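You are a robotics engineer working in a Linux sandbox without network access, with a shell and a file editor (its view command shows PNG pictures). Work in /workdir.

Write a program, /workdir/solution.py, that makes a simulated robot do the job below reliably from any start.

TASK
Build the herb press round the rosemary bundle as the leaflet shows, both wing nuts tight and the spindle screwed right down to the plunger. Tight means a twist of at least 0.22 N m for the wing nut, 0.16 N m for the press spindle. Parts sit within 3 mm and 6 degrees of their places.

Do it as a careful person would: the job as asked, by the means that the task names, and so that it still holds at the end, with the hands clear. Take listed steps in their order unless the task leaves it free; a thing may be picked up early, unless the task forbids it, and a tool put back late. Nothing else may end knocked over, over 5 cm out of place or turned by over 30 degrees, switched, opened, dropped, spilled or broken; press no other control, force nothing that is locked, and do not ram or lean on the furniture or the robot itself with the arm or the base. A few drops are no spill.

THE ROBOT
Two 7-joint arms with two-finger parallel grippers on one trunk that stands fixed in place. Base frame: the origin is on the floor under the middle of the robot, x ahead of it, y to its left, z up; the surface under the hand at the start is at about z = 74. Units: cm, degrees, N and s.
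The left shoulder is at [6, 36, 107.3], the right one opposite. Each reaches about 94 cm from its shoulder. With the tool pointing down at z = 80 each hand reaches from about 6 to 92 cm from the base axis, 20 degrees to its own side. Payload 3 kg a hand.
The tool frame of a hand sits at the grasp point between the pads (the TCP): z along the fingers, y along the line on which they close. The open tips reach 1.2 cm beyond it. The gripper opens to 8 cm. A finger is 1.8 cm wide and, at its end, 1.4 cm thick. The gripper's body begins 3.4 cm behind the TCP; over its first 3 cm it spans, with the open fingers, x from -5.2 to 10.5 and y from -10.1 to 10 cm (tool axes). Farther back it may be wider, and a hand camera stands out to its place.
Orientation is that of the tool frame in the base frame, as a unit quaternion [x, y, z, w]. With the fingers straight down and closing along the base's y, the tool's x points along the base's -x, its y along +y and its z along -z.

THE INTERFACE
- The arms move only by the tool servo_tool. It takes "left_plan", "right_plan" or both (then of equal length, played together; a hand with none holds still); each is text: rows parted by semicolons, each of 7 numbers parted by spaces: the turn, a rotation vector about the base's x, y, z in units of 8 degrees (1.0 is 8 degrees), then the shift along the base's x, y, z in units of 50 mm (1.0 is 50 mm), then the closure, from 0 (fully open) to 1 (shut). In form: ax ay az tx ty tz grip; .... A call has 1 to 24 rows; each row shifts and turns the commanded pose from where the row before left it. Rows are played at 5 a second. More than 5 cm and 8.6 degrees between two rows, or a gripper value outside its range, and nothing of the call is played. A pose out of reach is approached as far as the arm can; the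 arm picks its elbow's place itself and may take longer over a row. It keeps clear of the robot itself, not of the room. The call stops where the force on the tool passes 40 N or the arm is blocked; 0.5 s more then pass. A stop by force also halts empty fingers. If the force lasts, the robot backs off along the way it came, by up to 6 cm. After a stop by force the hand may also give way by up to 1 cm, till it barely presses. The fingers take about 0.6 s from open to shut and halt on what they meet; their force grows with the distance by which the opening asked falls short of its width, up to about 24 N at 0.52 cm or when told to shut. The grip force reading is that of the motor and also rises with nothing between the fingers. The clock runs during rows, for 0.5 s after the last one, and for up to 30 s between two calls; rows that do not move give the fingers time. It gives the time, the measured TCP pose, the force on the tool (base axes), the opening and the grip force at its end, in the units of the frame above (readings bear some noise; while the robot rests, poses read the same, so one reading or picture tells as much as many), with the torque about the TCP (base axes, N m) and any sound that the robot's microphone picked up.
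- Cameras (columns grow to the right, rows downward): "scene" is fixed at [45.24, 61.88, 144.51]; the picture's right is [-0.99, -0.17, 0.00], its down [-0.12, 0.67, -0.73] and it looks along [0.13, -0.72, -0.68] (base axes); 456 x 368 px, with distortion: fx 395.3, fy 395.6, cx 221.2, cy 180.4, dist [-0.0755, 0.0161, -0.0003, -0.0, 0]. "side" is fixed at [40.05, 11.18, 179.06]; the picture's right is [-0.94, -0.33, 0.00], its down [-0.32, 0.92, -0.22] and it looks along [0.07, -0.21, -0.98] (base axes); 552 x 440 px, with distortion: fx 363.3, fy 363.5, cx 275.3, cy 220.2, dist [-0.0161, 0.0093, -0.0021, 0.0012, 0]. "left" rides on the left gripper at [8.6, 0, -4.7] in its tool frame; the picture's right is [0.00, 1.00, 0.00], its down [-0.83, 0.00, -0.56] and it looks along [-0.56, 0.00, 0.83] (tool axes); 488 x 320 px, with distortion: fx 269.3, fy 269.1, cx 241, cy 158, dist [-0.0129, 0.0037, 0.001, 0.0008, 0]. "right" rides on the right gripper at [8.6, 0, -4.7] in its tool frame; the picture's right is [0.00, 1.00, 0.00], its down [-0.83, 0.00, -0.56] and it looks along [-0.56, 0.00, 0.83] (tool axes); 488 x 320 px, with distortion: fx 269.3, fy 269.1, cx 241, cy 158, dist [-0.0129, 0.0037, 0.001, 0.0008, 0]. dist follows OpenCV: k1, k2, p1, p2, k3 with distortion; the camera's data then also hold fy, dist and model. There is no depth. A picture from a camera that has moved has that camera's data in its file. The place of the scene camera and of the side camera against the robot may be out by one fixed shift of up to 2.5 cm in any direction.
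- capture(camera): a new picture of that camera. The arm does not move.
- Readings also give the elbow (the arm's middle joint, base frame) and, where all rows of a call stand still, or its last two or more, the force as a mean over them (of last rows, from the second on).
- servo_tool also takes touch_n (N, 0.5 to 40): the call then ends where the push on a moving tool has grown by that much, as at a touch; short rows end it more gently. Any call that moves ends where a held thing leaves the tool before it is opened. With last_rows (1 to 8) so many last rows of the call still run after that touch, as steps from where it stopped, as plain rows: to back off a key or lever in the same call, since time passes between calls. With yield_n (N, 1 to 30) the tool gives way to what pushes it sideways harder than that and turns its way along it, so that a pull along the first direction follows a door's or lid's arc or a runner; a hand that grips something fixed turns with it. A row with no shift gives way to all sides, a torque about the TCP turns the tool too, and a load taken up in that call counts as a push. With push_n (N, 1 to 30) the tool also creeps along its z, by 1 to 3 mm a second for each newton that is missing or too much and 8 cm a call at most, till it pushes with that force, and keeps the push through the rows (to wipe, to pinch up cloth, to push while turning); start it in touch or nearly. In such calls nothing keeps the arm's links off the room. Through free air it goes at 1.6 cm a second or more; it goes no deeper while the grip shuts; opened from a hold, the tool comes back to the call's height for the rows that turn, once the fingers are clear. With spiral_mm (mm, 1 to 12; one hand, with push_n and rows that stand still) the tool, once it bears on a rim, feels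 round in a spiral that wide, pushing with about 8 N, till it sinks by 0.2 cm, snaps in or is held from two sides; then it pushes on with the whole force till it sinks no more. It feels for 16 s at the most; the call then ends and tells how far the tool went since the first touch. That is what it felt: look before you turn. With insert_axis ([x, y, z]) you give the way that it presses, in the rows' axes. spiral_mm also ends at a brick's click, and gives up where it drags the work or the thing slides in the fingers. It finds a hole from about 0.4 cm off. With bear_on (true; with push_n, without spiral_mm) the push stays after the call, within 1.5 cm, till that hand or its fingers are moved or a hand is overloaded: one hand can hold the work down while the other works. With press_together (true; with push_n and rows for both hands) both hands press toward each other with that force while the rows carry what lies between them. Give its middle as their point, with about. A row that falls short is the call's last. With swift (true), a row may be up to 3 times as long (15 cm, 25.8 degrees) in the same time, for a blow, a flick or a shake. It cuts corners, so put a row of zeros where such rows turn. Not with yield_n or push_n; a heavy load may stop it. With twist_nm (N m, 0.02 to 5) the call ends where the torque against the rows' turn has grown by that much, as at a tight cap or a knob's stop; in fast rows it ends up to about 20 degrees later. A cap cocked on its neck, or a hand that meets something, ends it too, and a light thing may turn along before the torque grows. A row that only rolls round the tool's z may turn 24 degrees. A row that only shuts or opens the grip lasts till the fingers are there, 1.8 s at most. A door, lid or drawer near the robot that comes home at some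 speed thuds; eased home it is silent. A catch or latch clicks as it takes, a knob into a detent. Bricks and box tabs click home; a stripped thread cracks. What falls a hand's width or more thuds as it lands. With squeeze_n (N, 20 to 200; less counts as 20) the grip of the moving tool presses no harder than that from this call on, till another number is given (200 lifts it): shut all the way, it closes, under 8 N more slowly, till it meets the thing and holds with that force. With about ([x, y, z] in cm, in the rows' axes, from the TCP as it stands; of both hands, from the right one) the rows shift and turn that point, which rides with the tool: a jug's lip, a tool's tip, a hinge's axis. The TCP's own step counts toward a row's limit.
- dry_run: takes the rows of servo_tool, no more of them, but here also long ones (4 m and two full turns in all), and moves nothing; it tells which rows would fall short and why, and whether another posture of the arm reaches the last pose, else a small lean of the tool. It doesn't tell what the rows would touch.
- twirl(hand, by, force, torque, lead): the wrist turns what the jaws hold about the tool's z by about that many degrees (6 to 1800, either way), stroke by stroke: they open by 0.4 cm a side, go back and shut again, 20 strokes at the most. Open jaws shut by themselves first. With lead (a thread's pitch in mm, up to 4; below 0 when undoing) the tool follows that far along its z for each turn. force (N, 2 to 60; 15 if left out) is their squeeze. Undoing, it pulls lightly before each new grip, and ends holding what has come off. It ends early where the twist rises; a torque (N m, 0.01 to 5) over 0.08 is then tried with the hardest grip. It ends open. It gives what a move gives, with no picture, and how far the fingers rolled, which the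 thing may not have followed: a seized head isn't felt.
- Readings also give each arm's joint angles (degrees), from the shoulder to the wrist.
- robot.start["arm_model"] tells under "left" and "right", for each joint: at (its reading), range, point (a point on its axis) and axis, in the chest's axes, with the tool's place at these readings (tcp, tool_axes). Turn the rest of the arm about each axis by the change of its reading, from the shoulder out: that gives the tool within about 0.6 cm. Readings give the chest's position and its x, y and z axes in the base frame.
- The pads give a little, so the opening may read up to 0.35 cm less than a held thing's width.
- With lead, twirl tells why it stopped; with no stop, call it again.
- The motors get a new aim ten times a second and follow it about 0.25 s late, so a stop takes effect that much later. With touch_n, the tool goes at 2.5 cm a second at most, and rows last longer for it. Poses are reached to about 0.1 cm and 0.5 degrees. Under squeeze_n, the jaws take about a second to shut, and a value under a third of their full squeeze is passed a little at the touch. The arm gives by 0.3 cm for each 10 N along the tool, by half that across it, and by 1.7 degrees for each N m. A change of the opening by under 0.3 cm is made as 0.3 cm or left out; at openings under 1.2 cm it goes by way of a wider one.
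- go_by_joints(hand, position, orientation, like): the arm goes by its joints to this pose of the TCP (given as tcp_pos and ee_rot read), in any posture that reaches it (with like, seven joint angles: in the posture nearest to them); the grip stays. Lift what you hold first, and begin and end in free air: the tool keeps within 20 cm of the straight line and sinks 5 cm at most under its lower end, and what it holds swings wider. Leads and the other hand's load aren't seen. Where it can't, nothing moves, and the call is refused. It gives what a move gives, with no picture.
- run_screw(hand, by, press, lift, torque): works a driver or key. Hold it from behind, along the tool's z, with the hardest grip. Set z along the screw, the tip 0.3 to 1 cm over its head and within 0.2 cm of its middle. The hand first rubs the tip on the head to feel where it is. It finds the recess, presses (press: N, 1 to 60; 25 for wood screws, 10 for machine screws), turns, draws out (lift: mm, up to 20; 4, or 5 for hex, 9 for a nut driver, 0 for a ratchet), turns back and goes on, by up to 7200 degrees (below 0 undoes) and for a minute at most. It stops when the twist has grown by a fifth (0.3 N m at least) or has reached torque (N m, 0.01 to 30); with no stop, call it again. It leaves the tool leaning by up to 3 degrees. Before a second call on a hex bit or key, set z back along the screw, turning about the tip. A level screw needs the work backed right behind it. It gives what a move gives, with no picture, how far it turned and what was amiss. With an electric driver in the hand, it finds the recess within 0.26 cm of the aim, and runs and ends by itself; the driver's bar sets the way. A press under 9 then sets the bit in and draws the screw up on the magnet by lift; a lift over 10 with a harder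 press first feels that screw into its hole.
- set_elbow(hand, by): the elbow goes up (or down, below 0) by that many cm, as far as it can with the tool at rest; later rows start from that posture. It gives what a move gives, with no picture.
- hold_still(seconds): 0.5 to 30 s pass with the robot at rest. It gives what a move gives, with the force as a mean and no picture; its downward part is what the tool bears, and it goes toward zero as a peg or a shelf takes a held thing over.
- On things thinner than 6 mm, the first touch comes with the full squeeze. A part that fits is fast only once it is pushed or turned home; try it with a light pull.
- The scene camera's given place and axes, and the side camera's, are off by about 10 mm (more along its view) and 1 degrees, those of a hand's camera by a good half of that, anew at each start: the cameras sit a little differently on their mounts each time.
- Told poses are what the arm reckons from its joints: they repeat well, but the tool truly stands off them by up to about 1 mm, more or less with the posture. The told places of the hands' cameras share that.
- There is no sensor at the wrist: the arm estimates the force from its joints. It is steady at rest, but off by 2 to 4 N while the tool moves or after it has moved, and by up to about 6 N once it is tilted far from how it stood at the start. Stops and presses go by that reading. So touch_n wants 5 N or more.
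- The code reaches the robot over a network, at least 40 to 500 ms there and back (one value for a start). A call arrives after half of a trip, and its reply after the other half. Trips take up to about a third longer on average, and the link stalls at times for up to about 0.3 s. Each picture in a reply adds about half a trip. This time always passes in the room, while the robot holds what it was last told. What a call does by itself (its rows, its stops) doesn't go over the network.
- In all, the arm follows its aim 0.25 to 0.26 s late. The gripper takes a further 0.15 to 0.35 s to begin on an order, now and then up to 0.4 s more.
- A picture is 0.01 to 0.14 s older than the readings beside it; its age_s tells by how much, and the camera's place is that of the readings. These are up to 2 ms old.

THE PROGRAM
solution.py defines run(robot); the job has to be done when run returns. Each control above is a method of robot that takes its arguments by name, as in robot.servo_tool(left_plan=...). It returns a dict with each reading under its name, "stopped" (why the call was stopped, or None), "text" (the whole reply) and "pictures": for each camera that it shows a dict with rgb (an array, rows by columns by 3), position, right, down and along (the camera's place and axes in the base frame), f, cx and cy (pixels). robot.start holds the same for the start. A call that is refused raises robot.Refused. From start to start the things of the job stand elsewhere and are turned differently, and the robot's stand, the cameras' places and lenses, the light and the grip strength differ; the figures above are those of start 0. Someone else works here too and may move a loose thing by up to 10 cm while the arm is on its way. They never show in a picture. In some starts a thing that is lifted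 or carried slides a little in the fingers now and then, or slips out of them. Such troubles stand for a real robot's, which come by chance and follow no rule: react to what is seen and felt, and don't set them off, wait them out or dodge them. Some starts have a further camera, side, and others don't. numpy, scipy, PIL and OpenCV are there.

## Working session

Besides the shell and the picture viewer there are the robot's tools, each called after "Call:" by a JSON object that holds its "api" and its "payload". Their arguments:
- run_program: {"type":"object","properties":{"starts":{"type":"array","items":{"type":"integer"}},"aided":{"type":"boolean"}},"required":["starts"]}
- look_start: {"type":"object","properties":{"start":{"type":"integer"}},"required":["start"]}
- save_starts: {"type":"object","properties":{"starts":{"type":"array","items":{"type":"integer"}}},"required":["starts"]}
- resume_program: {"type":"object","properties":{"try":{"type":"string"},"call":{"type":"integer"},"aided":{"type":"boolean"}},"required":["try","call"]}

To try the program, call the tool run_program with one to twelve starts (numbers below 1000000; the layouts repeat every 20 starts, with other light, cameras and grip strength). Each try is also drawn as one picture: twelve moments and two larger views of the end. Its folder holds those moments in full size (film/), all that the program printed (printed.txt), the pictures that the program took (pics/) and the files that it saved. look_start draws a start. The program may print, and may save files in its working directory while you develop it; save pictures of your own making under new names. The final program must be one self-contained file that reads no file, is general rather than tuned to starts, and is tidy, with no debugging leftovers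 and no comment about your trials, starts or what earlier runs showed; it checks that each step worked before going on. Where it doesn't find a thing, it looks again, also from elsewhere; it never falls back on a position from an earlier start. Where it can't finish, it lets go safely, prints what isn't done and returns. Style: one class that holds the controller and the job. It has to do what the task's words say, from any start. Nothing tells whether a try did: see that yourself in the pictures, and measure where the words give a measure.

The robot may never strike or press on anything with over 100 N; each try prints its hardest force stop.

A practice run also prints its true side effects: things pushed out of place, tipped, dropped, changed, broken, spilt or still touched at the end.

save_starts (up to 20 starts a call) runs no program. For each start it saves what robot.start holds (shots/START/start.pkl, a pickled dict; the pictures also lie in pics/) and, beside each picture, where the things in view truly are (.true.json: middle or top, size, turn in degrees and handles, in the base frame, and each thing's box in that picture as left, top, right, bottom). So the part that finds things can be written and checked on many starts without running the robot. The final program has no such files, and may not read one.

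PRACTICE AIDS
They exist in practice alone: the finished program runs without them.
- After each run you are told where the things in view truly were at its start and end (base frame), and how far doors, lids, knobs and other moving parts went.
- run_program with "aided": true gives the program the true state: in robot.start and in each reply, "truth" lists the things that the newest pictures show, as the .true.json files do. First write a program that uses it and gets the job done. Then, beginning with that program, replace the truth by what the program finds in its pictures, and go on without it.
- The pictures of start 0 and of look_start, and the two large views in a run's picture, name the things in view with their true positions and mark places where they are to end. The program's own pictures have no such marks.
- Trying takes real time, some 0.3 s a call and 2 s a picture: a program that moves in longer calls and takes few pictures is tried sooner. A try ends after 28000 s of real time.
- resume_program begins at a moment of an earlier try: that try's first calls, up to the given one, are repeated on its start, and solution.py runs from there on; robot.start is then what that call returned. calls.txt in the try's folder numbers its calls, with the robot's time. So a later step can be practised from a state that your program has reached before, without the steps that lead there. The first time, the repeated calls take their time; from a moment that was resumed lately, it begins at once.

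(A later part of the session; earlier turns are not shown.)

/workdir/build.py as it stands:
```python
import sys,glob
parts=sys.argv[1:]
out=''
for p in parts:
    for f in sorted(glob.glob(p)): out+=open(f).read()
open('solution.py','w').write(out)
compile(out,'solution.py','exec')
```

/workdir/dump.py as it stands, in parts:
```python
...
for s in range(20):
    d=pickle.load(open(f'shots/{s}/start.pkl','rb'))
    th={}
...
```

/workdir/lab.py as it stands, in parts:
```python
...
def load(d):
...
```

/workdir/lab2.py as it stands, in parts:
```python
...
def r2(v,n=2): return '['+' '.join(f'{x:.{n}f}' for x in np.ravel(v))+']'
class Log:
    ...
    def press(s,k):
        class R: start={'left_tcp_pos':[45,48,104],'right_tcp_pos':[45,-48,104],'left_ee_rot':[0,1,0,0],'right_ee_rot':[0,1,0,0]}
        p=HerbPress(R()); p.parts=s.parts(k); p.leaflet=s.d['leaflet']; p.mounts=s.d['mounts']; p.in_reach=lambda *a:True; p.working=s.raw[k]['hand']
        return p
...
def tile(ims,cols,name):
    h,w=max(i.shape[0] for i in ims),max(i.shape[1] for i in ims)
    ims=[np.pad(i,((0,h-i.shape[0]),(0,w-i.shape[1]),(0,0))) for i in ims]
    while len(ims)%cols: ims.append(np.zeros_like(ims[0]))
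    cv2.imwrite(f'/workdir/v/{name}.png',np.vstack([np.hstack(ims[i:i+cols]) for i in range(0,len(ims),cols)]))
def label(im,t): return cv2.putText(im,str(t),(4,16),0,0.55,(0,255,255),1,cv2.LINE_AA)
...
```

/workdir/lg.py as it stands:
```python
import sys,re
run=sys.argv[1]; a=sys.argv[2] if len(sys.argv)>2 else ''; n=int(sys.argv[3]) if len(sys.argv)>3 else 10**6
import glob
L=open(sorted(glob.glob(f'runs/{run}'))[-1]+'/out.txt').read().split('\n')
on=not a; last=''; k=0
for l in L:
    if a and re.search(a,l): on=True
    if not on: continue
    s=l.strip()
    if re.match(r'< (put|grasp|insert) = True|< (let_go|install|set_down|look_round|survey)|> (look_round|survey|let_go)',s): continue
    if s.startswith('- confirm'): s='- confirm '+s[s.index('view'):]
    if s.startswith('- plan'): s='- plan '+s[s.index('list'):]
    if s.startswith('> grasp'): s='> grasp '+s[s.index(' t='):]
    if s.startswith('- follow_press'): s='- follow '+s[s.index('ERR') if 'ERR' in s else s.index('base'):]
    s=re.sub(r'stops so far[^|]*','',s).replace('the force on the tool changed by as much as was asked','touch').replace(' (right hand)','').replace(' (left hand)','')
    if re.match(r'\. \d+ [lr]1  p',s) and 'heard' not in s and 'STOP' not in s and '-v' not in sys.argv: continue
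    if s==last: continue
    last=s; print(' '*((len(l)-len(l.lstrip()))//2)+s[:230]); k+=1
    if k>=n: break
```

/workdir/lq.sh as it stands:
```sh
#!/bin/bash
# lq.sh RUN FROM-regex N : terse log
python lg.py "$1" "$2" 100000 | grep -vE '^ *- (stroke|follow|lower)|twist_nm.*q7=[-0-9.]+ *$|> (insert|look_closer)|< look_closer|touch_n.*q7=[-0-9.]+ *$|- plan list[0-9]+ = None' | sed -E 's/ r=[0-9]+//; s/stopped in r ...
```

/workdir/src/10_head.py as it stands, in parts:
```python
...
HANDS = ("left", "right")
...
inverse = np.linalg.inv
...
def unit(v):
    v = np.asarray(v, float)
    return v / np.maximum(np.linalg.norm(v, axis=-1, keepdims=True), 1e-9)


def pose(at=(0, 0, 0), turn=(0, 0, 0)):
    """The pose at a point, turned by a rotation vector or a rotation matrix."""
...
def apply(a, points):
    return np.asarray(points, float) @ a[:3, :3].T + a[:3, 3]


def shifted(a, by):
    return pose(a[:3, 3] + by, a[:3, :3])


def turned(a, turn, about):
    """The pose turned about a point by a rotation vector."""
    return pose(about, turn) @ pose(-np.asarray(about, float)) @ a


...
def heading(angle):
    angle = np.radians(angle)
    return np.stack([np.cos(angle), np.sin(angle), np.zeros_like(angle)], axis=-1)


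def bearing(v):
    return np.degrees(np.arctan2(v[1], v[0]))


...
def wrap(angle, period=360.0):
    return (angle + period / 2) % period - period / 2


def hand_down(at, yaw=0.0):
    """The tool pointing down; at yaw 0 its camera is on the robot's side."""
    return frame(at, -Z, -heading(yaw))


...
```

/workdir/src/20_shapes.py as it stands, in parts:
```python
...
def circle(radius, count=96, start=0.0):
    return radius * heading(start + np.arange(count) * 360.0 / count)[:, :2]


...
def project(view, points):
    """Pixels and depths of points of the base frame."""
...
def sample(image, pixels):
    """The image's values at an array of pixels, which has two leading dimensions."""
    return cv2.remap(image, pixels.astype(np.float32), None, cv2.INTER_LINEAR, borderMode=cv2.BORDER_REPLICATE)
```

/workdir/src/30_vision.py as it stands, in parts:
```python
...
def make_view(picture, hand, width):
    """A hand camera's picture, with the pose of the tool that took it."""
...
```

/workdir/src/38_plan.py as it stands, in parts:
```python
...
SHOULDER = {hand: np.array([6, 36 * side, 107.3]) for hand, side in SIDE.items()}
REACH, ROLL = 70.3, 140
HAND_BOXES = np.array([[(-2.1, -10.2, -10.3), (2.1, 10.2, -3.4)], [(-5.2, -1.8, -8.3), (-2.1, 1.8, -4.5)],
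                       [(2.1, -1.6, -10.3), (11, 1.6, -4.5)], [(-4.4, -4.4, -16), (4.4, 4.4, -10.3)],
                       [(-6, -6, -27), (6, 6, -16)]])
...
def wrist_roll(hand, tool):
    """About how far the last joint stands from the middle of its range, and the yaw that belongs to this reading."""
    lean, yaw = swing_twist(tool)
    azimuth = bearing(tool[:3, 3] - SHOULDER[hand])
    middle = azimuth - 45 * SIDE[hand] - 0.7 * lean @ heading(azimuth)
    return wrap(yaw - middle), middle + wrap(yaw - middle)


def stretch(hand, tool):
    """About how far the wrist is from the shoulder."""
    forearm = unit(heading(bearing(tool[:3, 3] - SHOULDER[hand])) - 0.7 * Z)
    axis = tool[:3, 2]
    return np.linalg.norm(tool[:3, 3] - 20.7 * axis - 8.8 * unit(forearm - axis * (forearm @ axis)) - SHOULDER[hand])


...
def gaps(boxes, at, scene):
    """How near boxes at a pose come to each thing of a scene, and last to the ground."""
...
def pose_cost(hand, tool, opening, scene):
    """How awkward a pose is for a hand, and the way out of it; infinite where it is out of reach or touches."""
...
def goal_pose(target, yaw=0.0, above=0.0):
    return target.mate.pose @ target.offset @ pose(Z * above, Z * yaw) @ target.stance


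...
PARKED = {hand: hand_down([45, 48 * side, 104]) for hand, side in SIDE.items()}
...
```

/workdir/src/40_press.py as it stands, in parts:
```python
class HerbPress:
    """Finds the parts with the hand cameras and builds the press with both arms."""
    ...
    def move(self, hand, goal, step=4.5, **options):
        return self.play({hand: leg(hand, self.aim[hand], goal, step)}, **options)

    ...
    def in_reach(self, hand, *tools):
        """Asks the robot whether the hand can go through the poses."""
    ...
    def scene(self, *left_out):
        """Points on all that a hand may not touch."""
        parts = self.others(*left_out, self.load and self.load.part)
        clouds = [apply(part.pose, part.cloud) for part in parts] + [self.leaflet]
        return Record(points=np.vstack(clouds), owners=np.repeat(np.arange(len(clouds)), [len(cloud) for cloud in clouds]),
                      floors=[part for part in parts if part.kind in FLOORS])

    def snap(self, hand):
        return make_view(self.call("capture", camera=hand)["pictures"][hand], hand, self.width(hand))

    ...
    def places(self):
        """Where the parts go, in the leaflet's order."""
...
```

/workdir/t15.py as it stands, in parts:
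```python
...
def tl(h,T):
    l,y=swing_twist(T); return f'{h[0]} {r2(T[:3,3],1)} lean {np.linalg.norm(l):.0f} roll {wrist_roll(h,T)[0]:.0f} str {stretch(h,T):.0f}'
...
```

```bash
cd /workdir && cat > t27.py <<'E'
from lab2 import *
from t15 import tl
L=Log('019_start103'); p=L.press(79); scene=p.scene(); names=[q.kind for q in p.parts]+['leaflet','ground']
T=p.places()[8]; print(goal_pose(T)[:3,3], goal_pose(p.places()[9])[:3,3])
held=L.raw[79]['held'][1]
for yaw in T.yaws:
    tool=goal_pose(T,yaw)@inverse(held)
    a=gaps(HAND_BOXES,tool,scene)
    print(yaw,tl('right',tool),'%.1f'%stretch('right',shifted(tool,7*Z)),pose_cost('right',tool,4,scene),[(names[i],round(a[i],1)) for i in np.nonzero(a<2)[0]])
E
python t27.py; grep -n unreachable runs/019_start103/out.txt | head
```

```text
[76.98  1.7  88.8 ] [61.53 -0.41 88.8 ]
0 r [77.0 1.7 90.3] lean 0 roll 115 str 72 72.4 inf []
15 r [77.0 1.7 90.3] lean 0 roll 130 str 72 72.4 inf []
30 r [77.0 1.7 90.3] lean 0 roll 145 str 72 72.4 inf []
45 r [77.0 1.7 90.3] lean 0 roll 160 str 72 72.4 inf []
60 r [77.0 1.7 90.3] lean 0 roll 175 str 72 72.4 inf []
75 r [77.0 1.7 90.3] lean 0 roll -170 str 72 72.4 inf []
90 r [77.0 1.7 90.3] lean 0 roll -155 str 72 72.4 inf []
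105 r [77.0 1.7 90.3] lean 0 roll -140 str 72 72.4 inf []
120 r [77.0 1.7 90.3] lean 0 roll -125 str 72 72.4 inf []
135 r [77.0 1.7 90.3] lean 0 roll -110 str 72 72.4 inf []
150 r [77.0 1.7 90.3] lean 0 roll -95 str 72 72.4 inf []
165 r [77.0 1.7 90.3] lean 0 roll -80 str 72 72.4 inf []
180 r [77.0 1.7 90.3] lean 0 roll -65 str 72 72.4 inf []
195 r [77.0 1.7 90.3] lean 0 roll -50 str 72 72.4 inf []
210 r [77.0 1.7 90.3] lean 0 roll -35 str 72 72.4 inf []
225 r [77.0 1.7 90.3] lean 0 roll -20 str 72 72.4 inf []
240 r [77.0 1.7 90.3] lean 0 roll -5 str 72 72.4 inf []
255 r [77.0 1.7 90.3] lean 0 roll 10 str 72 72.4 inf []
270 r [77.0 1.7 90.3] lean 0 roll 25 str 72 72.4 inf []
285 r [77.0 1.7 90.3] lean 0 roll 40 str 72 72.4 inf []
300 r [77.0 1.7 90.3] lean 0 roll 55 str 72 72.4 inf []
315 r [77.0 1.7 90.3] lean 0 roll 70 str 72 72.4 inf []
330 r [77.0 1.7 90.3] lean 0 roll 85 str 72 72.4 inf []
345 r [77.0 1.7 90.3] lean 0 roll 100 str 72 72.4 inf []
```

```bash
cd /workdir && cat > t28.py <<'E'
from lab2 import *
import json
ims=[]
for s in range(20):
    st=pickle.load(open(f'shots/{s}/start.pkl','rb')); pic=st['pictures']['scene']
    v=make_view(pic,'left',8)
    xs=np.arange(36,92,0.25); ys=np.arange(-30,30,0.25)
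    G=np.array([[(x,y,74) for y in ys[::-1]] for x in xs[::-1]])
    im=sample(v.image,project(v,G)[0])[:,:,::-1].clip(0,255).astype(np.uint8).copy()
    for x in range(40,90,5):
        r=int((xs[-1]-x)/0.25); cv2.line(im,(0,r),(14 if x%10==0 else 7,r),(0,0,255),1)
        if x%10==0: cv2.putText(im,str(x),(15,r+4),0,0.35,(0,0,255),1)
    ims.append(label(im,s))
tile(ims,5,'a')
E
python t28.py; ls shots/3/pics; cat shots/3/pics/*scene.true.json | head -c 1500
```

```text
000_left.json
000_left.png
000_left.true.json
000_right.json
000_right.png
000_right.true.json
000_scene.json
000_scene.png
000_scene.true.json
000_side.json
000_side.png
000_side.true.json
{"time_s": 0.0, "things": [{"name": "press base", "centre": [76.7, 2.9, 81.5], "size": [20.0, 12.8, 15.0], "yaw": -10.0, "tilt": 0, "foot_top_z": [74.0, 89.0], "box": [144, 150, 224, 216]}, {"name": "drip pan", "centre": [59.7, 23.2, 76.4], "size": [10.2, 10.2, 3.2], "yaw": 114.0, "tilt": 0, "foot_top_z": [74.8, 78.0], "box": [239, 224, 284, 268]}, {"name": "drain disc", "centre": [86.0, 33.1, 75.8], "size": [6.0, 6.0, 2.1], "yaw": 88.0, "tilt": 0, "foot_top_z": [74.8, 76.9], "box": [126, 278, 158, 309]}, {"name": "sieve tube", "centre": [75.1, 42.2, 77.8], "size": [5.0, 5.0, 6.0], "yaw": 31.0, "tilt": 0, "foot_top_z": [74.8, 80.8], "box": [182, 306, 211, 347]}, {"name": "rosemary bundle", "centre": [76.0, 29.1, 77.3], "size": [4.1, 4.1, 5.0], "yaw": -55.0, "tilt": 0, "foot_top_z": [74.8, 79.8], "box": [180, 257, 200, 284]}, {"name": "red plunger", "centre": [75.8, 19.2, 76.5], "size": [4.3, 4.3, 3.4], "yaw": 97.0, "tilt": 0, "foot_top_z": [74.8, 78.2], "box": [181, 229, 199, 248]}, {"name": "wooden crossbar", "centre": [69.4, -38.9, 75.7], "size": [19.0, 3.2, 1.8], "yaw": -58.0, "tilt": 0, "foot_top_z": [74.8, 76.6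], "box": [186, 102, 223, 129]}, {"name": "black sleeve", "centre": [81.0, -17.8, 80.3], "size": [1.9, 1.9, 11.0], "yaw": -92.0, "tilt": 0, "foot_top_z": [74.8, 85.8], "box": [164, 120, 174, 154]}, {"name": "black sleeve", "centre": [80.7, -24.8, 80.3], "size": [1.9, 1.9, 11.0], "yaw": -92.0, "tilt": 0, "foot_top_z": [74.8, 85.8], "box": [166, 109, 175, 141]}, {"na
```

View /workdir/v/a.png

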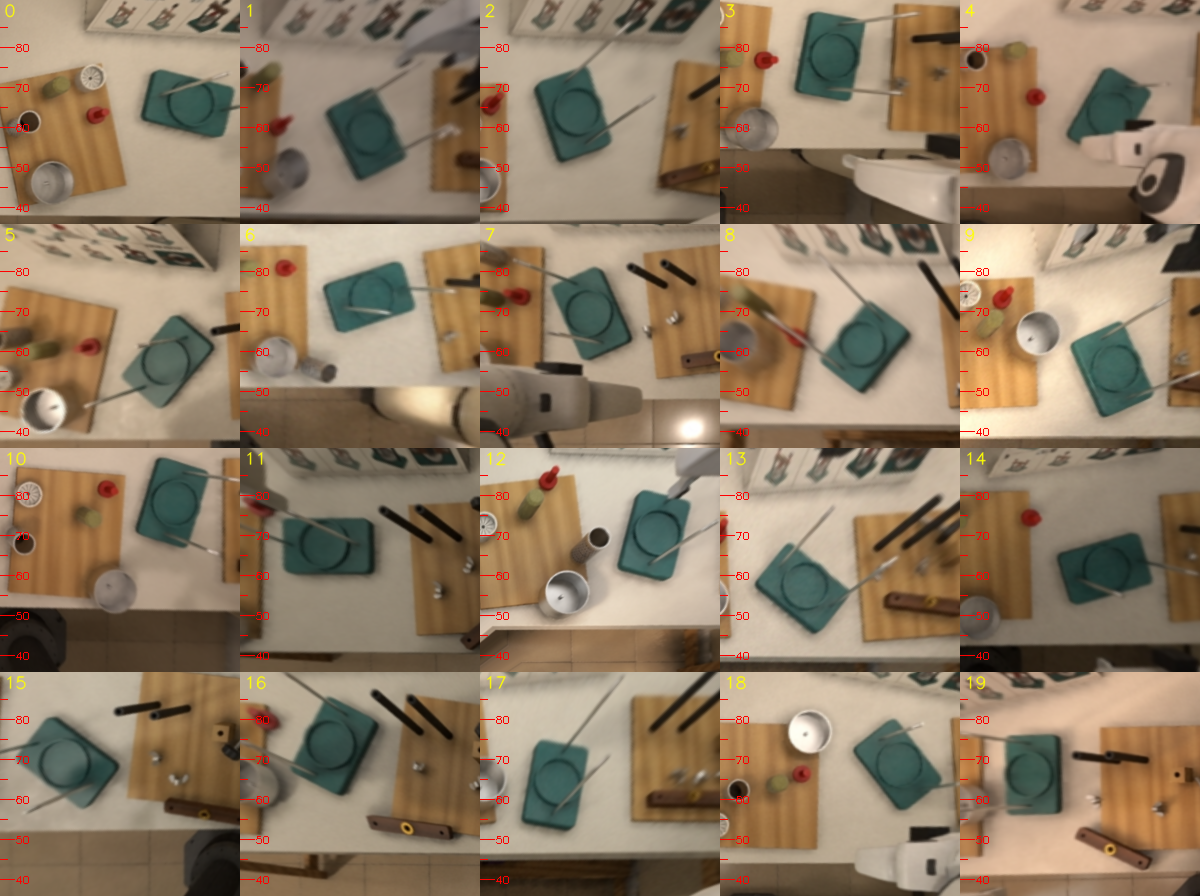

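```bash
cd /workdir && cat > dev/exp8.py <<'E'


def build(self):
    import pickle
    rows=[]
    def note(tag): rows.append((tag,self.aim['right'].copy(),list(self.now['right_joint angles']),list(self.now['right_elbow']),self.now['stopped'],self.now['text'][-300:]))
    self.move('left',shifted(self.aim['left'],Z*max(104-self.aim['left'][2,3],0))); self.move('left',PARKED['left'])
    self.move('right',shifted(self.aim['right'],Z*max(104-self.aim['right'][2,3],0))); self.move('right',PARKED['right']); note('park')
    for at in ((60,-42,101),(74,-36,101),(56,-20,101)):
        az=bearing(np.array(at)-SHOULDER['right'])
        for lean in (70,):
            for d in range(-180,180,20):
                yaw=az+d+180
                down=hand_down(at,yaw); goal=turned(down,np.cross(-Z,heading(az+d))*lean,at)
                if abs(wrist_roll('right',goal)[0])>ROLL or stretch('right',goal)>REACH: continue
                if not self.in_reach('right',goal): rows.append((('no',d,lean),goal,None,None,None,'')); continue
                self.move('right',goal); note((d,lean))
                self.move('right',shifted(goal,-4*Z)); note((d,lean,'low'))
                self.move('right',hand_down(at,az+20)); note('back')
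    pickle.dump(dict(rows=rows,model=self.robot.start['arm_model'],chest=self.robot.start['chest position']),open('arm.pkl','wb'))
HerbPress.build=build
HerbPress.finish=lambda self:None
HerbPress.take_turn=lambda self,hand:None
E
python build.py 'src/*.py' dev/exp8.py; ./lq.sh 019_start109 'install spindle' 60 200
```

```text
> install spindle [68.35 -40.09 76.38] tilt 76.4 sc 0.81 ERR [-1.05 0.01 -0.02] ttilt 75 yaw 172/-29 on crossbar [0.0 0.0 1.6] t=730.0 n=390
 - plan list6 = way(r [68.4 -36.9 77.5] lean 1 roll 44 str 54 glean -75 at [-0.3 0.0 7.5] cost 3.9)
 > grasp  t=730.0 n=391
  - confirm view74 = False spindle [68.35 -40.09 76.38] tilt 76.4 sc 0.81 ERR [-1.05 0.01 -0.02] ttilt 75 yaw 172/-29 rate 0.28
 < grasp = False
 > find spindle [68.35 -40.09 76.38] tilt 76.4 sc 0.00 ERR [-1.05 0.01 -0.02] ttilt 75 yaw 172/-29 t=739.0 n=393
 < find = None spindle [69.30 -40.16 76.36] tilt 73.8 sc 1.00 ERR [-0.10 -0.06 -0.04] ttilt 75 yaw 173/-29
 - plan list17 = way(r [69.4 -39.7 77.0] lean 1 roll -139 str 55 glean 75 at [0.5 0.0 4.7] cost 5.0)
 > grasp  t=751.7 n=401
  - confirm view78 = True spindle [69.31 -40.16 76.35] tilt 73.7 sc 1.00 ERR [-0.09 -0.06 -0.05] ttilt 75 yaw 173/-29 rate 0.84
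  . 406 r1 {'squeeze_n': 200} p=[69.38, -39.6, 76.96] F=[-1.5, 0.8, -1.0] M=0.14 w=1.08 g=34.3 q7=88.8
 - measure_load view79 = True spindle [69.31 -40.05 82.30] tilt 73.9 sc 1.00 ERR [0.01 -0.05 -0.00] ttilt 75 yaw 173/-30 held [-4.44 0.00 1.69] ax [0.97 -0.00 -0.26] 1.13 []
 > put on crossbar [0.0 0.0 1.6] t=768.9 n=408
  - measure_load view80 = True spindle [54.73 -3.94 95.06] tilt 0.2 sc 1.00 ERR [0.03 -0.04 -0.04] ttilt 1 yaw -157/-38 held [-4.44 0.00 1.69] ax [0.97 -0.00 -0.26] 1.13 []
    . 414 r9 {'touch_n': 6} p=[54.87, -4.6, 92.91] F=[-2.5, 1.4, 2.1] M=-0.1 w=1.08 g=33.9 q7=38.0 STOP touch;
  - confirm view81 = True spindle [54.82 -4.56 92.28] tilt 5.2 sc 1.00 ERR [0.12 -0.36 -0.02] ttilt 0 yaw -158/-37 rate 1.07
 - plan list12 = way(r [54.7 -4.3 95.8] lean 5 roll 1 str 51 glean 0 at [0.0 0.0 7.6] cost 0.0)
 > grasp  t=783.8 n=420
  - confirm view82 = True spindle [54.76 -4.54 92.19] tilt 5.8 sc 1.00 ERR [0.06 -0.34 -0.11] ttilt 0 yaw -157/-37 rate 0.91
  . 426 r1 {'squeeze_n': 200} p=[54.69, -4.17, 95.66] F=[-1.5, 0.2, -1.1] M=0.18 w=4.54 g=34.0 q7=-39.2
 - measure_load view83 = True spindle [54.54 -4.48 98.23] tilt 5.5 sc 1.00 ERR [0.04 -0.38 -0.07] ttilt 0 yaw -157/-37 held [0.00 -0.00 7.60] ax [0.00 -0.00 -1.00] 0.97 [0.97]
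 > put on crossbar [0.0 0.0 1.6] t=801.1 n=428
  - measure_load view84 = True spindle [54.79 -4.21 94.97] tilt 0.1 sc 1.00 ERR [-0.01 -0.31 -0.03] ttilt 6 yaw -156/-36 held [0.00 -0.00 7.60] ax [0.00 -0.00 -1.00] 0.96 [0.96]
    . 434 r9 {'touch_n': 6} p=[54.71, -4.15, 95.88] F=[-1.0, -0.3, -1.2] M=0.15 w=4.54 g=34.0 q7=-45.5 STOP touch;
  . 435 r1  p=[54.71, -4.15, 95.88] F=[-0.8, -0.2, -1.2] M=0.15 w=6.64 g=0.1 q7=-45.5  heard: thud
  - confirm view85 = False spindle [54.74 -4.20 92.30] tilt 0.0 sc 1.00 ERR [-0.96 9.30 14.20] ttilt 180 yaw -156/45 rate 0.11
 > find spindle [54.74 -4.20 92.30] tilt 0.0 sc 0.00 ERR [-0.96 9.30 14.20] ttilt 180 yaw -156/45 t=813.3 n=438
   . 545 l19  p=[66.93, 13.47, 100.26] F=[-1.7, 4.5, 1.4] M=0.01 w=7.97 g=0.1 q7=-60.1  right hand out of reach, approached as far as the arm can: row 18 (row 18: joint 1, 7 at its end (1 is at the sh
 < find = None spindle [56.23 -3.71 76.33] tilt 73.9 sc 1.00 ERR [0.53 9.79 -1.77] ttilt 180 yaw 126/45
Traceback (most recent call last):
 File "solution.py", line 1620, in g
  try: return f(self)
        ~^^^^^^
 File "solution.py", line 1512, in build
  self.install(max(loose, key=lambda part: part.score + 0.2 * part.pose[2, 2]), target)
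  ~~~~~~~~~~~~^^^^^^^^^^^^^^^^^^^^^^^^^^^^^^^^^^^^^^^^^^^^^^^^^^^^^^^^^^^^^^^^^^^^^^^^^
 File "solution.py", line 1568, in g
  try: r=f(self,*a,**k)
     ~^^^^^^^^^^^^^
 File "solution.py", line 1386, in install
  self.carry(part, target)
  ~~~~~~~~~~^^^^^^^^^^^^^^
 File "solution.py", line 1369, in carry
  raise RuntimeError(f"no hand can get at the {part.kind}")
RuntimeError: no hand can get at the spindle

end 1157.5 real 2831 ['spindle']
```

Call:
{"api": "run_program", "payload": {"starts": [0,5]}}

```text
start 0: the program ran to its end; ended at 440 s after 182 calls; force stops 0; side effects: none; picture: runs/020_start0/film.png
truly, at the start (base frame, cm): press base middle [67.1, -14.5, 81.5], turned 77.0 degrees; drip pan middle [47.1, 20.8, 76.4], turned -82.0 degrees; drain disc middle [72.7, 10.5, 75.8], turned 24.0 degrees; sieve tube middle [60.8, 27.9, 77.8], turned 63.0 degrees; rosemary bundle middle [69.9, 19.7, 77.3], turned 152.0 degrees; red plunger middle [63.9, 8.5, 76.5], turned -78.0 degrees; wooden crossbar middle [49.8, -44.9, 75.7], turned -86.0 degrees; black sleeve middle [67.2, -35.6, 80.3], turned -86.0 degrees; black sleeve middle [67.7, -42.6, 80.3], turned -86.0 degrees; wing nut middle [61.2, -33.8, 75.6], turned -163.0 degrees; wing nut middle [61.7, -42.4, 75.6], turned 18.0 degrees; press spindle middle [77.1, -46.2, 76.0], turned 22.0 degrees; parts board middle [60.8, -45.1, 76.1], turned -86.0 degrees; parts board middle [59.1, 16.7, 74.4], turned -78.0 degrees
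truly, at the end (base frame, cm): press base middle [67.1, -14.5, 81.5], turned 77.0 degrees; drip pan middle [47.1, 20.8, 76.4], turned -82.0 degrees; drain disc middle [72.7, 10.5, 75.8], turned 24.0 degrees; sieve tube middle [60.8, 27.9, 77.8], turned 63.0 degrees; rosemary bundle middle [69.9, 19.7, 77.3], turned 152.0 degrees; red plunger middle [63.9, 8.5, 76.5], turned -78.0 degrees; wooden crossbar middle [49.8, -44.9, 75.7], turned -86.0 degrees; black sleeve middle [67.2, -35.6, 80.3], turned -86.0 degrees; black sleeve middle [67.7, -42.6, 80.3], turned -86.0 degrees; wing nut middle [61.2, -33.8, 75.6], turned -163.0 degrees; wing nut middle [61.7, -42.4, 75.6], turned 18.0 degrees; press spindle middle [77.1, -46.2, 76.0], turned 22.0 degrees; folded teal t-shirt middle [65.3, 59.6, 76.9], turned -89.0 degrees; parts board middle [60.8, -45.1, 76.1], turned -86.0 degrees; folded grey t-shirt middle [67.0, 60.1, 74.9], turned -91.0 degrees; leaflet middle [93.9, -10.9, 87.3], turned -93.0 degrees
Not fitted: pan, disc, tube, bundle, plunger, sleeve, sleeve, crossbar, nut, nut, spindle.

start 5: the program ran to its end; ended at 445 s after 182 calls; force stops 0; side effects: none; picture: runs/020_start5/film.png
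truly, at the start (base frame, cm): press base middle [58.5, -14.2, 81.5], turned 140.0 degrees; drip pan middle [47.6, 12.5, 76.4], turned 35.0 degrees; drain disc middle [54.7, 24.3, 75.8], turned -148.0 degrees; sieve tube middle [64.4, 20.7, 77.8], turned -66.0 degrees; rosemary bundle middle [61.5, 13.8, 77.3], turned -102.0 degrees; red plunger middle [62.0, 4.3, 76.5], turned 59.0 degrees; wooden crossbar middle [47.8, -45.8, 75.7], turned 88.0 degrees; black sleeve middle [67.1, -32.7, 80.3], turned -87.0 degrees; black sleeve middle [67.5, -39.7, 80.3], turned -87.0 degrees; wing nut middle [54.7, -39.5, 75.6], turned -101.0 degrees; wing nut middle [58.1, -41.7, 75.9], turned -87.0 degrees; press spindle middle [65.9, -56.1, 76.0], turned -27.0 degrees; parts board middle [60.7, -42.1, 76.1], turned -87.0 degrees; parts board middle [58.8, 15.4, 74.4], turned -102.0 degrees; leaflet middle [91.6, -5.1, 87.3], turned -95.0 degrees
truly, at the end (base frame, cm): press base middle [58.5, -14.2, 81.5], turned 140.0 degrees; drip pan middle [47.6, 12.5, 76.4], turned 35.0 degrees; drain disc middle [54.7, 24.3, 75.8], turned -148.0 degrees; sieve tube middle [64.4, 20.7, 77.8], turned -66.0 degrees; rosemary bundle middle [61.5, 13.8, 77.3], turned -102.0 degrees; red plunger middle [62.0, 4.3, 76.5], turned 59.0 degrees; wooden crossbar middle [47.8, -45.8, 75.7], turned 88.0 degrees; black sleeve middle [67.1, -32.7, 80.3], turned -87.0 degrees; black sleeve middle [67.5, -39.7, 80.3], turned -87.0 degrees; wing nut middle [54.7, -39.5, 75.6], turned -101.0 degrees; wing nut middle [58.1, -41.7, 75.9], turned -87.0 degrees; press spindle middle [65.9, -56.1, 76.0], turned -27.0 degrees; parts board middle [60.7, -42.1, 76.1], turned -87.0 degrees; folded teal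 t-shirt middle [65.3, 59.6, 76.9], turned -89.0 degrees; folded grey t-shirt middle [67.0, 60.1, 74.9], turned -91.0 degrees; leaflet middle [91.6, -5.1, 87.3], turned -95.0 degrees
Not fitted: pan, disc, tube, bundle, plunger, sleeve, sleeve, crossbar, nut, nut, spindle.
```

```bash
cd /workdir && cat > fk.py <<'E'
from lab2 import *
def fk(model,q,chest=(0,0,107.3)):
    T=np.eye(4); pts=[]; axes=[]
    for p,a,at,now in zip(model['point'],model['axis'],model['at'],q):
        pts.append(apply(T,p)+chest); axes.append(T[:3,:3]@a)
        T=T@pose(p,unit(a)*(now-at))@pose(-np.array(p))
    return np.array(pts),np.array(axes),apply(T,model['tcp'])+chest
E
cat > t29.py <<'E'
from fk import *
d=pickle.load(open('runs/020_start0/arm.pkl','rb')); m=d['model']['right']
for tag,T,q,el,st,txt in d['rows']:
    if q is None: print(tag,'roll %.0f'%wrist_roll('right',T)[0]); continue
    if len(tag)==3 : continue
    P,A,tcp=fk(m,q); W=P[5]; z=T[:3,2]
    az=bearing(T[:3,3]-SHOULDER['right']); fa=unit(heading(az)-0.7*Z); u=unit(fa-z*(fa@z)); Wp=T[:3,3]-20.7*z-8.8*u
    f=unit(P[5]-P[3])
    if tag=='back': print('     back q',r2(q,0),'faz %.0f'%wrap(bearing(f)-az)); continue
    print(tag,r2(T[:3,3],0),'q',r2(q,0),'roll %.0f'%wrist_roll('right',T)[0],'W-tcp z %.1f'%(W[2]-T[2,3]),'err',r2(W-Wp,1),'a6z %.2f'%A[5][2],'f az %.0f pitch %.0f'%(wrap(bearing(f)-az),np.degrees(np.arcsin(f[2]))),st or '')
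E
python t29.py
```

```text
park [45 -48 104] q [-11 -22 -6 147 -2 56 -15] roll -28 W-tcp z 20.7 err [-0.2 -0.4 -0.0] a6z 0.00 f az 1 pitch -22 
(-160, 70) [60 -42 101] q [0 54 1 54 -20 141 -19] roll -42 W-tcp z 14.9 err [-0.0 0.1 -0.0] a6z -0.31 f az 7 pitch -5 
     back q [-11 3 4 124 -0 52 -20] faz 0
(-140, 70) [60 -42 101] q [4 43 3 72 -34 128 -30] roll -36 W-tcp z 14.4 err [0.2 -0.7 0.6] a6z -0.47 f az 13 pitch -14 
     back q [-11 3 5 124 -0 52 -20] faz 0
(-120, 70) [60 -42 101] q [4 34 8 90 -46 114 -36] roll -27 W-tcp z 13.9 err [0.7 -1.0 1.1] a6z -0.55 f az 19 pitch -21 
     back q [-14 3 7 124 -0 53 -20] faz 0
(-100, 70) [60 -42 101] q [4 23 11 108 -58 100 -40] roll -13 W-tcp z 13.4 err [1.0 -0.9 1.5] a6z -0.61 f az 22 pitch -28 
     back q [-14 3 8 124 -0 52 -20] faz 0
(-80, 70) [60 -42 101] q [1 14 13 122 -71 84 -43] roll 7 W-tcp z 13.3 err [1.5 -0.5 1.9] a6z -0.64 f az 22 pitch -34 
     back q [-17 3 11 124 -1 52 -20] faz 0
(-60, 70) [60 -42 101] q [-7 5 18 135 -88 67 -43] roll 33 W-tcp z 13.2 err [1.7 0.1 2.1] a6z -0.65 f az 18 pitch -37 
     back q [-17 3 11 124 -1 53 -20] faz 0
(-40, 70) [60 -42 101] q [-14 -1 18 142 -109 49 -39] roll 64 W-tcp z 13.5 err [1.8 0.8 2.1] a6z -0.59 f az 10 pitch -39 
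     back q [-17 3 11 124 -0 53 -20] faz 0
(-20, 70) [60 -42 101] q [-20 -4 17 143 -139 34 -26] roll 98 W-tcp z 14.8 err [1.6 2.0 1.9] a6z -0.41 f az 2 pitch -37 
     back q [-18 3 12 124 -1 53 -19] faz 0
(0, 70) [60 -42 101] q [-106 34 96 144 -164 32 -46] roll 135 W-tcp z 12.9 err [-1.7 -6.2 -2.4] a6z -0.68 f az 20 pitch -31 
     back q [-82 74 102 118 -70 92 24] faz 32
(60, 70) [60 -42 101] q [-106 72 86 142 -6 18 99] roll -123 W-tcp z 6.0 err [-2.1 -0.9 -5.2] a6z 0.93 f az 29 pitch -14 
     back q [-87 45 92 121 -49 70 14] faz 24
(80, 70) [60 -42 101] q [-100 68 85 128 4 46 85] roll -97 W-tcp z 8.1 err [-1.6 -0.9 -3.2] a6z 0.93 f az 19 pitch -14 
     back q [-87 44 92 120 -48 70 13] faz 24
(100, 70) [60 -42 101] q [-89 63 79 112 6 72 76] roll -77 W-tcp z 9.6 err [-1.4 -1.1 -2.4] a6z 0.91 f az 12 pitch -14 
     back q [-87 44 92 121 -48 70 13] faz 24
(120, 70) [60 -42 101] q [-74 61 71 94 6 95 68] roll -63 W-tcp z 10.4 err [-1.3 -1.6 -2.4] a6z 0.87 f az 6 pitch -13 
     back q [-87 43 91 121 -47 69 13] faz 23
(140, 70) [60 -42 101] q [-58 63 64 75 1 118 60] roll -54 W-tcp z 11.8 err [-1.2 -2.3 -2.1] a6z 0.81 f az 2 pitch -8 
     back q [-87 42 91 121 -46 69 12] faz 23
(160, 70) [60 -42 101] q [-41 66 56 55 -7 138 46] roll -48 W-tcp z 13.3 err [-0.9 -3.4 -1.6] a6z 0.67 f az -0 pitch -3 
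     back q [-87 41 91 121 -46 68 11] faz 23
(-100, 70) [74 -36 101] q [-9 56 44 68 -89 120 -51] roll -13 W-tcp z 12.3 err [0.3 -0.1 0.3] a6z -0.73 f az 27 pitch -10 
     back q [-52 54 75 88 -53 79 8] faz 18
(-80, 70) [74 -36 101] q [-22 45 51 92 -96 105 -52] roll 7 W-tcp z 12.2 err [0.6 -0.3 0.8] a6z -0.74 f az 32 pitch -19 
     back q [-52 55 76 88 -54 80 8] faz 18
(-60, 70) [74 -36 101] q [-35 39 58 108 -107 88 -54] roll 33 W-tcp z 11.9 err [0.6 0.1 0.7] a6z -0.76 f az 33 pitch -25 
     back q [-52 57 78 88 -56 81 9] faz 19
(-40, 70) [74 -36 101] q [-49 35 64 119 -122 69 -56] roll 64 W-tcp z 11.6 err [0.2 -0.0 0.2] a6z -0.78 f az 29 pitch -28 
     back q [-53 59 79 87 -58 82 9] faz 19
(-20, 70) [74 -36 101] q [-62 38 71 122 -140 51 -59] roll 98 W-tcp z 11.3 err [-1.0 -0.9 -1.6] a6z -0.81 f az 25 pitch -27 
     back q [-53 61 82 87 -60 84 10] faz 20
(0, 70) [74 -36 101] q [-73 57 78 119 -155 34 -75] roll 135 W-tcp z 9.3 err [-2.3 -8.4 -6.1] a6z -0.91 f az 25 pitch -19 
     back q [-54 63 83 87 -62 85 11] faz 20
(60, 70) [74 -36 101] q [-77 74 81 114 -5 24 100] roll -123 W-tcp z 5.9 err [-1.9 -1.3 -5.3] a6z 0.93 f az 23 pitch -12 
     back q [-51 52 73 88 -51 78 6] faz 17
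(80, 70) [74 -36 101] q [-70 72 78 98 2 54 88] roll -97 W-tcp z 7.7 err [-1.4 -1.3 -3.7] a6z 0.94 f az 12 pitch -10 
     back q [-51 52 73 88 -50 78 7] faz 17
(100, 70) [74 -36 101] q [-56 72 71 74 4 83 79] roll -77 W-tcp z 8.9 err [-1.4 -1.5 -3.1] a6z 0.92 f az 1 pitch -7 
     back q [-51 52 73 88 -50 77 7] faz 17
(-180, 70) [56 -20 101] q [-10 65 56 54 -23 147 28] roll -45 W-tcp z 14.7 err [1.6 -4.0 -0.7] a6z 0.44 f az 6 pitch -1 
     back q [-66 47 95 124 -50 71 15] faz 25
(-160, 70) [56 -20 101] q [-4 60 53 60 -40 148 6] roll -42 W-tcp z 15.6 err [2.2 -3.2 0.7] a6z 0.10 f az 14 pitch -3 
     back q [-67 44 95 124 -48 69 14] faz 24
(-140, 70) [56 -20 101] q [-4 54 54 75 -53 142 -11] roll -36 W-tcp z 15.3 err [2.6 -2.2 1.4] a6z -0.18 f az 25 pitch -9 
     back q [-67 44 95 124 -48 69 14] faz 24
(-120, 70) [56 -20 101] q [-8 46 58 92 -65 133 -22] roll -27 W-tcp z 14.8 err [2.8 -1.4 2.0] a6z -0.36 f az 34 pitch -15 
     back q [-67 44 94 124 -47 69 13] faz 24
(-100, 70) [56 -20 101] q [-15 38 63 109 -75 120 -31] roll -13 W-tcp z 14.3 err [2.6 -0.6 2.4] a6z -0.49 f az 39 pitch -22 
     back q [-67 44 95 124 -48 69 14] faz 24
(-80, 70) [56 -20 101] q [-26 28 70 125 -84 104 -39] roll 7 W-tcp z 13.9 err [2.2 0.2 2.5] a6z -0.59 f az 40 pitch -29 
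     back q [-67 45 95 124 -49 70 14] faz 25
(-60, 70) [56 -20 101] q [-46 16 84 138 -94 81 -43] roll 33 W-tcp z 13.4 err [1.5 0.7 2.3] a6z -0.64 f az 32 pitch -36 
     back q [-67 44 94 124 -48 69 14] faz 24
(-40, 70) [56 -20 101] q [-75 18 106 147 -114 64 -44] roll 64 W-tcp z 13.2 err [1.0 1.0 1.8] a6z -0.66 f az 27 pitch -38 
     back q [-67 42 94 125 -46 67 13] faz 23
(-20, 70) [56 -20 101] q [-86 27 107 150 -139 51 -47] roll 98 W-tcp z 13.0 err [-0.1 -0.1 0.1] a6z -0.69 f az 25 pitch -35 
     back q [-68 42 94 125 -46 67 12] faz 23
(0, 70) [56 -20 101] q [-85 47 96 148 -160 37 -62] roll 135 W-tcp z 11.3 err [0.8 -7.7 -4.0] a6z -0.83 f az 27 pitch -26 
     back q [-61 74 103 121 -70 92 25] faz 33
(60, 70) [56 -20 101] q [-85 73 87 145 -8 19 100] roll -123 W-tcp z 6.0 err [-1.4 -1.8 -5.2] a6z 0.93 f az 29 pitch -14 
     back q [-67 46 96 124 -49 70 14] faz 25
(80, 70) [56 -20 101] q [-79 68 86 132 2 46 86] roll -97 W-tcp z 8.1 err [-1.1 -1.5 -3.2] a6z 0.94 f az 20 pitch -14 
     back q [-67 46 95 124 -49 70 14] faz 25
(100, 70) [56 -20 101] q [-68 63 80 116 6 71 76] roll -77 W-tcp z 9.3 err [-0.8 -1.5 -2.7] a6z 0.91 f az 12 pitch -15 
     back q [-67 45 95 124 -49 69 14] faz 25
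(120, 70) [56 -20 101] q [-53 60 72 99 6 94 68] roll -63 W-tcp z 10.3 err [-0.5 -1.9 -2.5] a6z 0.87 f az 7 pitch -14 
     back q [-67 44 94 124 -48 69 13] faz 24
(140, 70) [56 -20 101] q [-38 61 65 82 1 114 59] roll -54 W-tcp z 11.6 err [-0.3 -2.6 -2.3] a6z 0.80 f az 4 pitch -10 
     back q [-67 43 94 124 -47 68 13] faz 24
(160, 70) [56 -20 101] q [-22 63 58 65 -7 134 46] roll -48 W-tcp z 13.0 err [0.6 -3.6 -1.9] a6z 0.68 f az 3 pitch -6 
     back q [-67 42 94 125 -46 68 12] faz 23
```

```bash
cd /workdir && cat > t30.py <<'E'
from fk import *
ims=[]
for s in (0,3,7,15):
    st=pickle.load(open(f'shots/{s}/start.pkl','rb'))
    if 'side' not in st['pictures']: continue
    pic=st['pictures']['side']; v=make_view(pic,'left',8); im=cv2.resize(pic['rgb'][:,:,::-1],None,fx=1.3,fy=1.3)
    for h in HANDS:
        P,A,tcp=fk(st['arm_model'][h],st[h+'_joint angles']); W=P[5]; f=unit(P[5]-P[3])
        for c,col in ((W,(0,255,0)),(W+8*A[5],(0,0,255)),(W-8*A[5],(255,0,0)),(W-20*f,(0,255,0))):
            u,dp=project(v,c); cv2.circle(im,tuple((u*1.3).astype(int)),int(1.3*5.5*v.focal[0]/dp),col,1)
    ims.append(im)
tile(ims[:2],2,'a')
E
python t30.py
```

```text
(no output)
```

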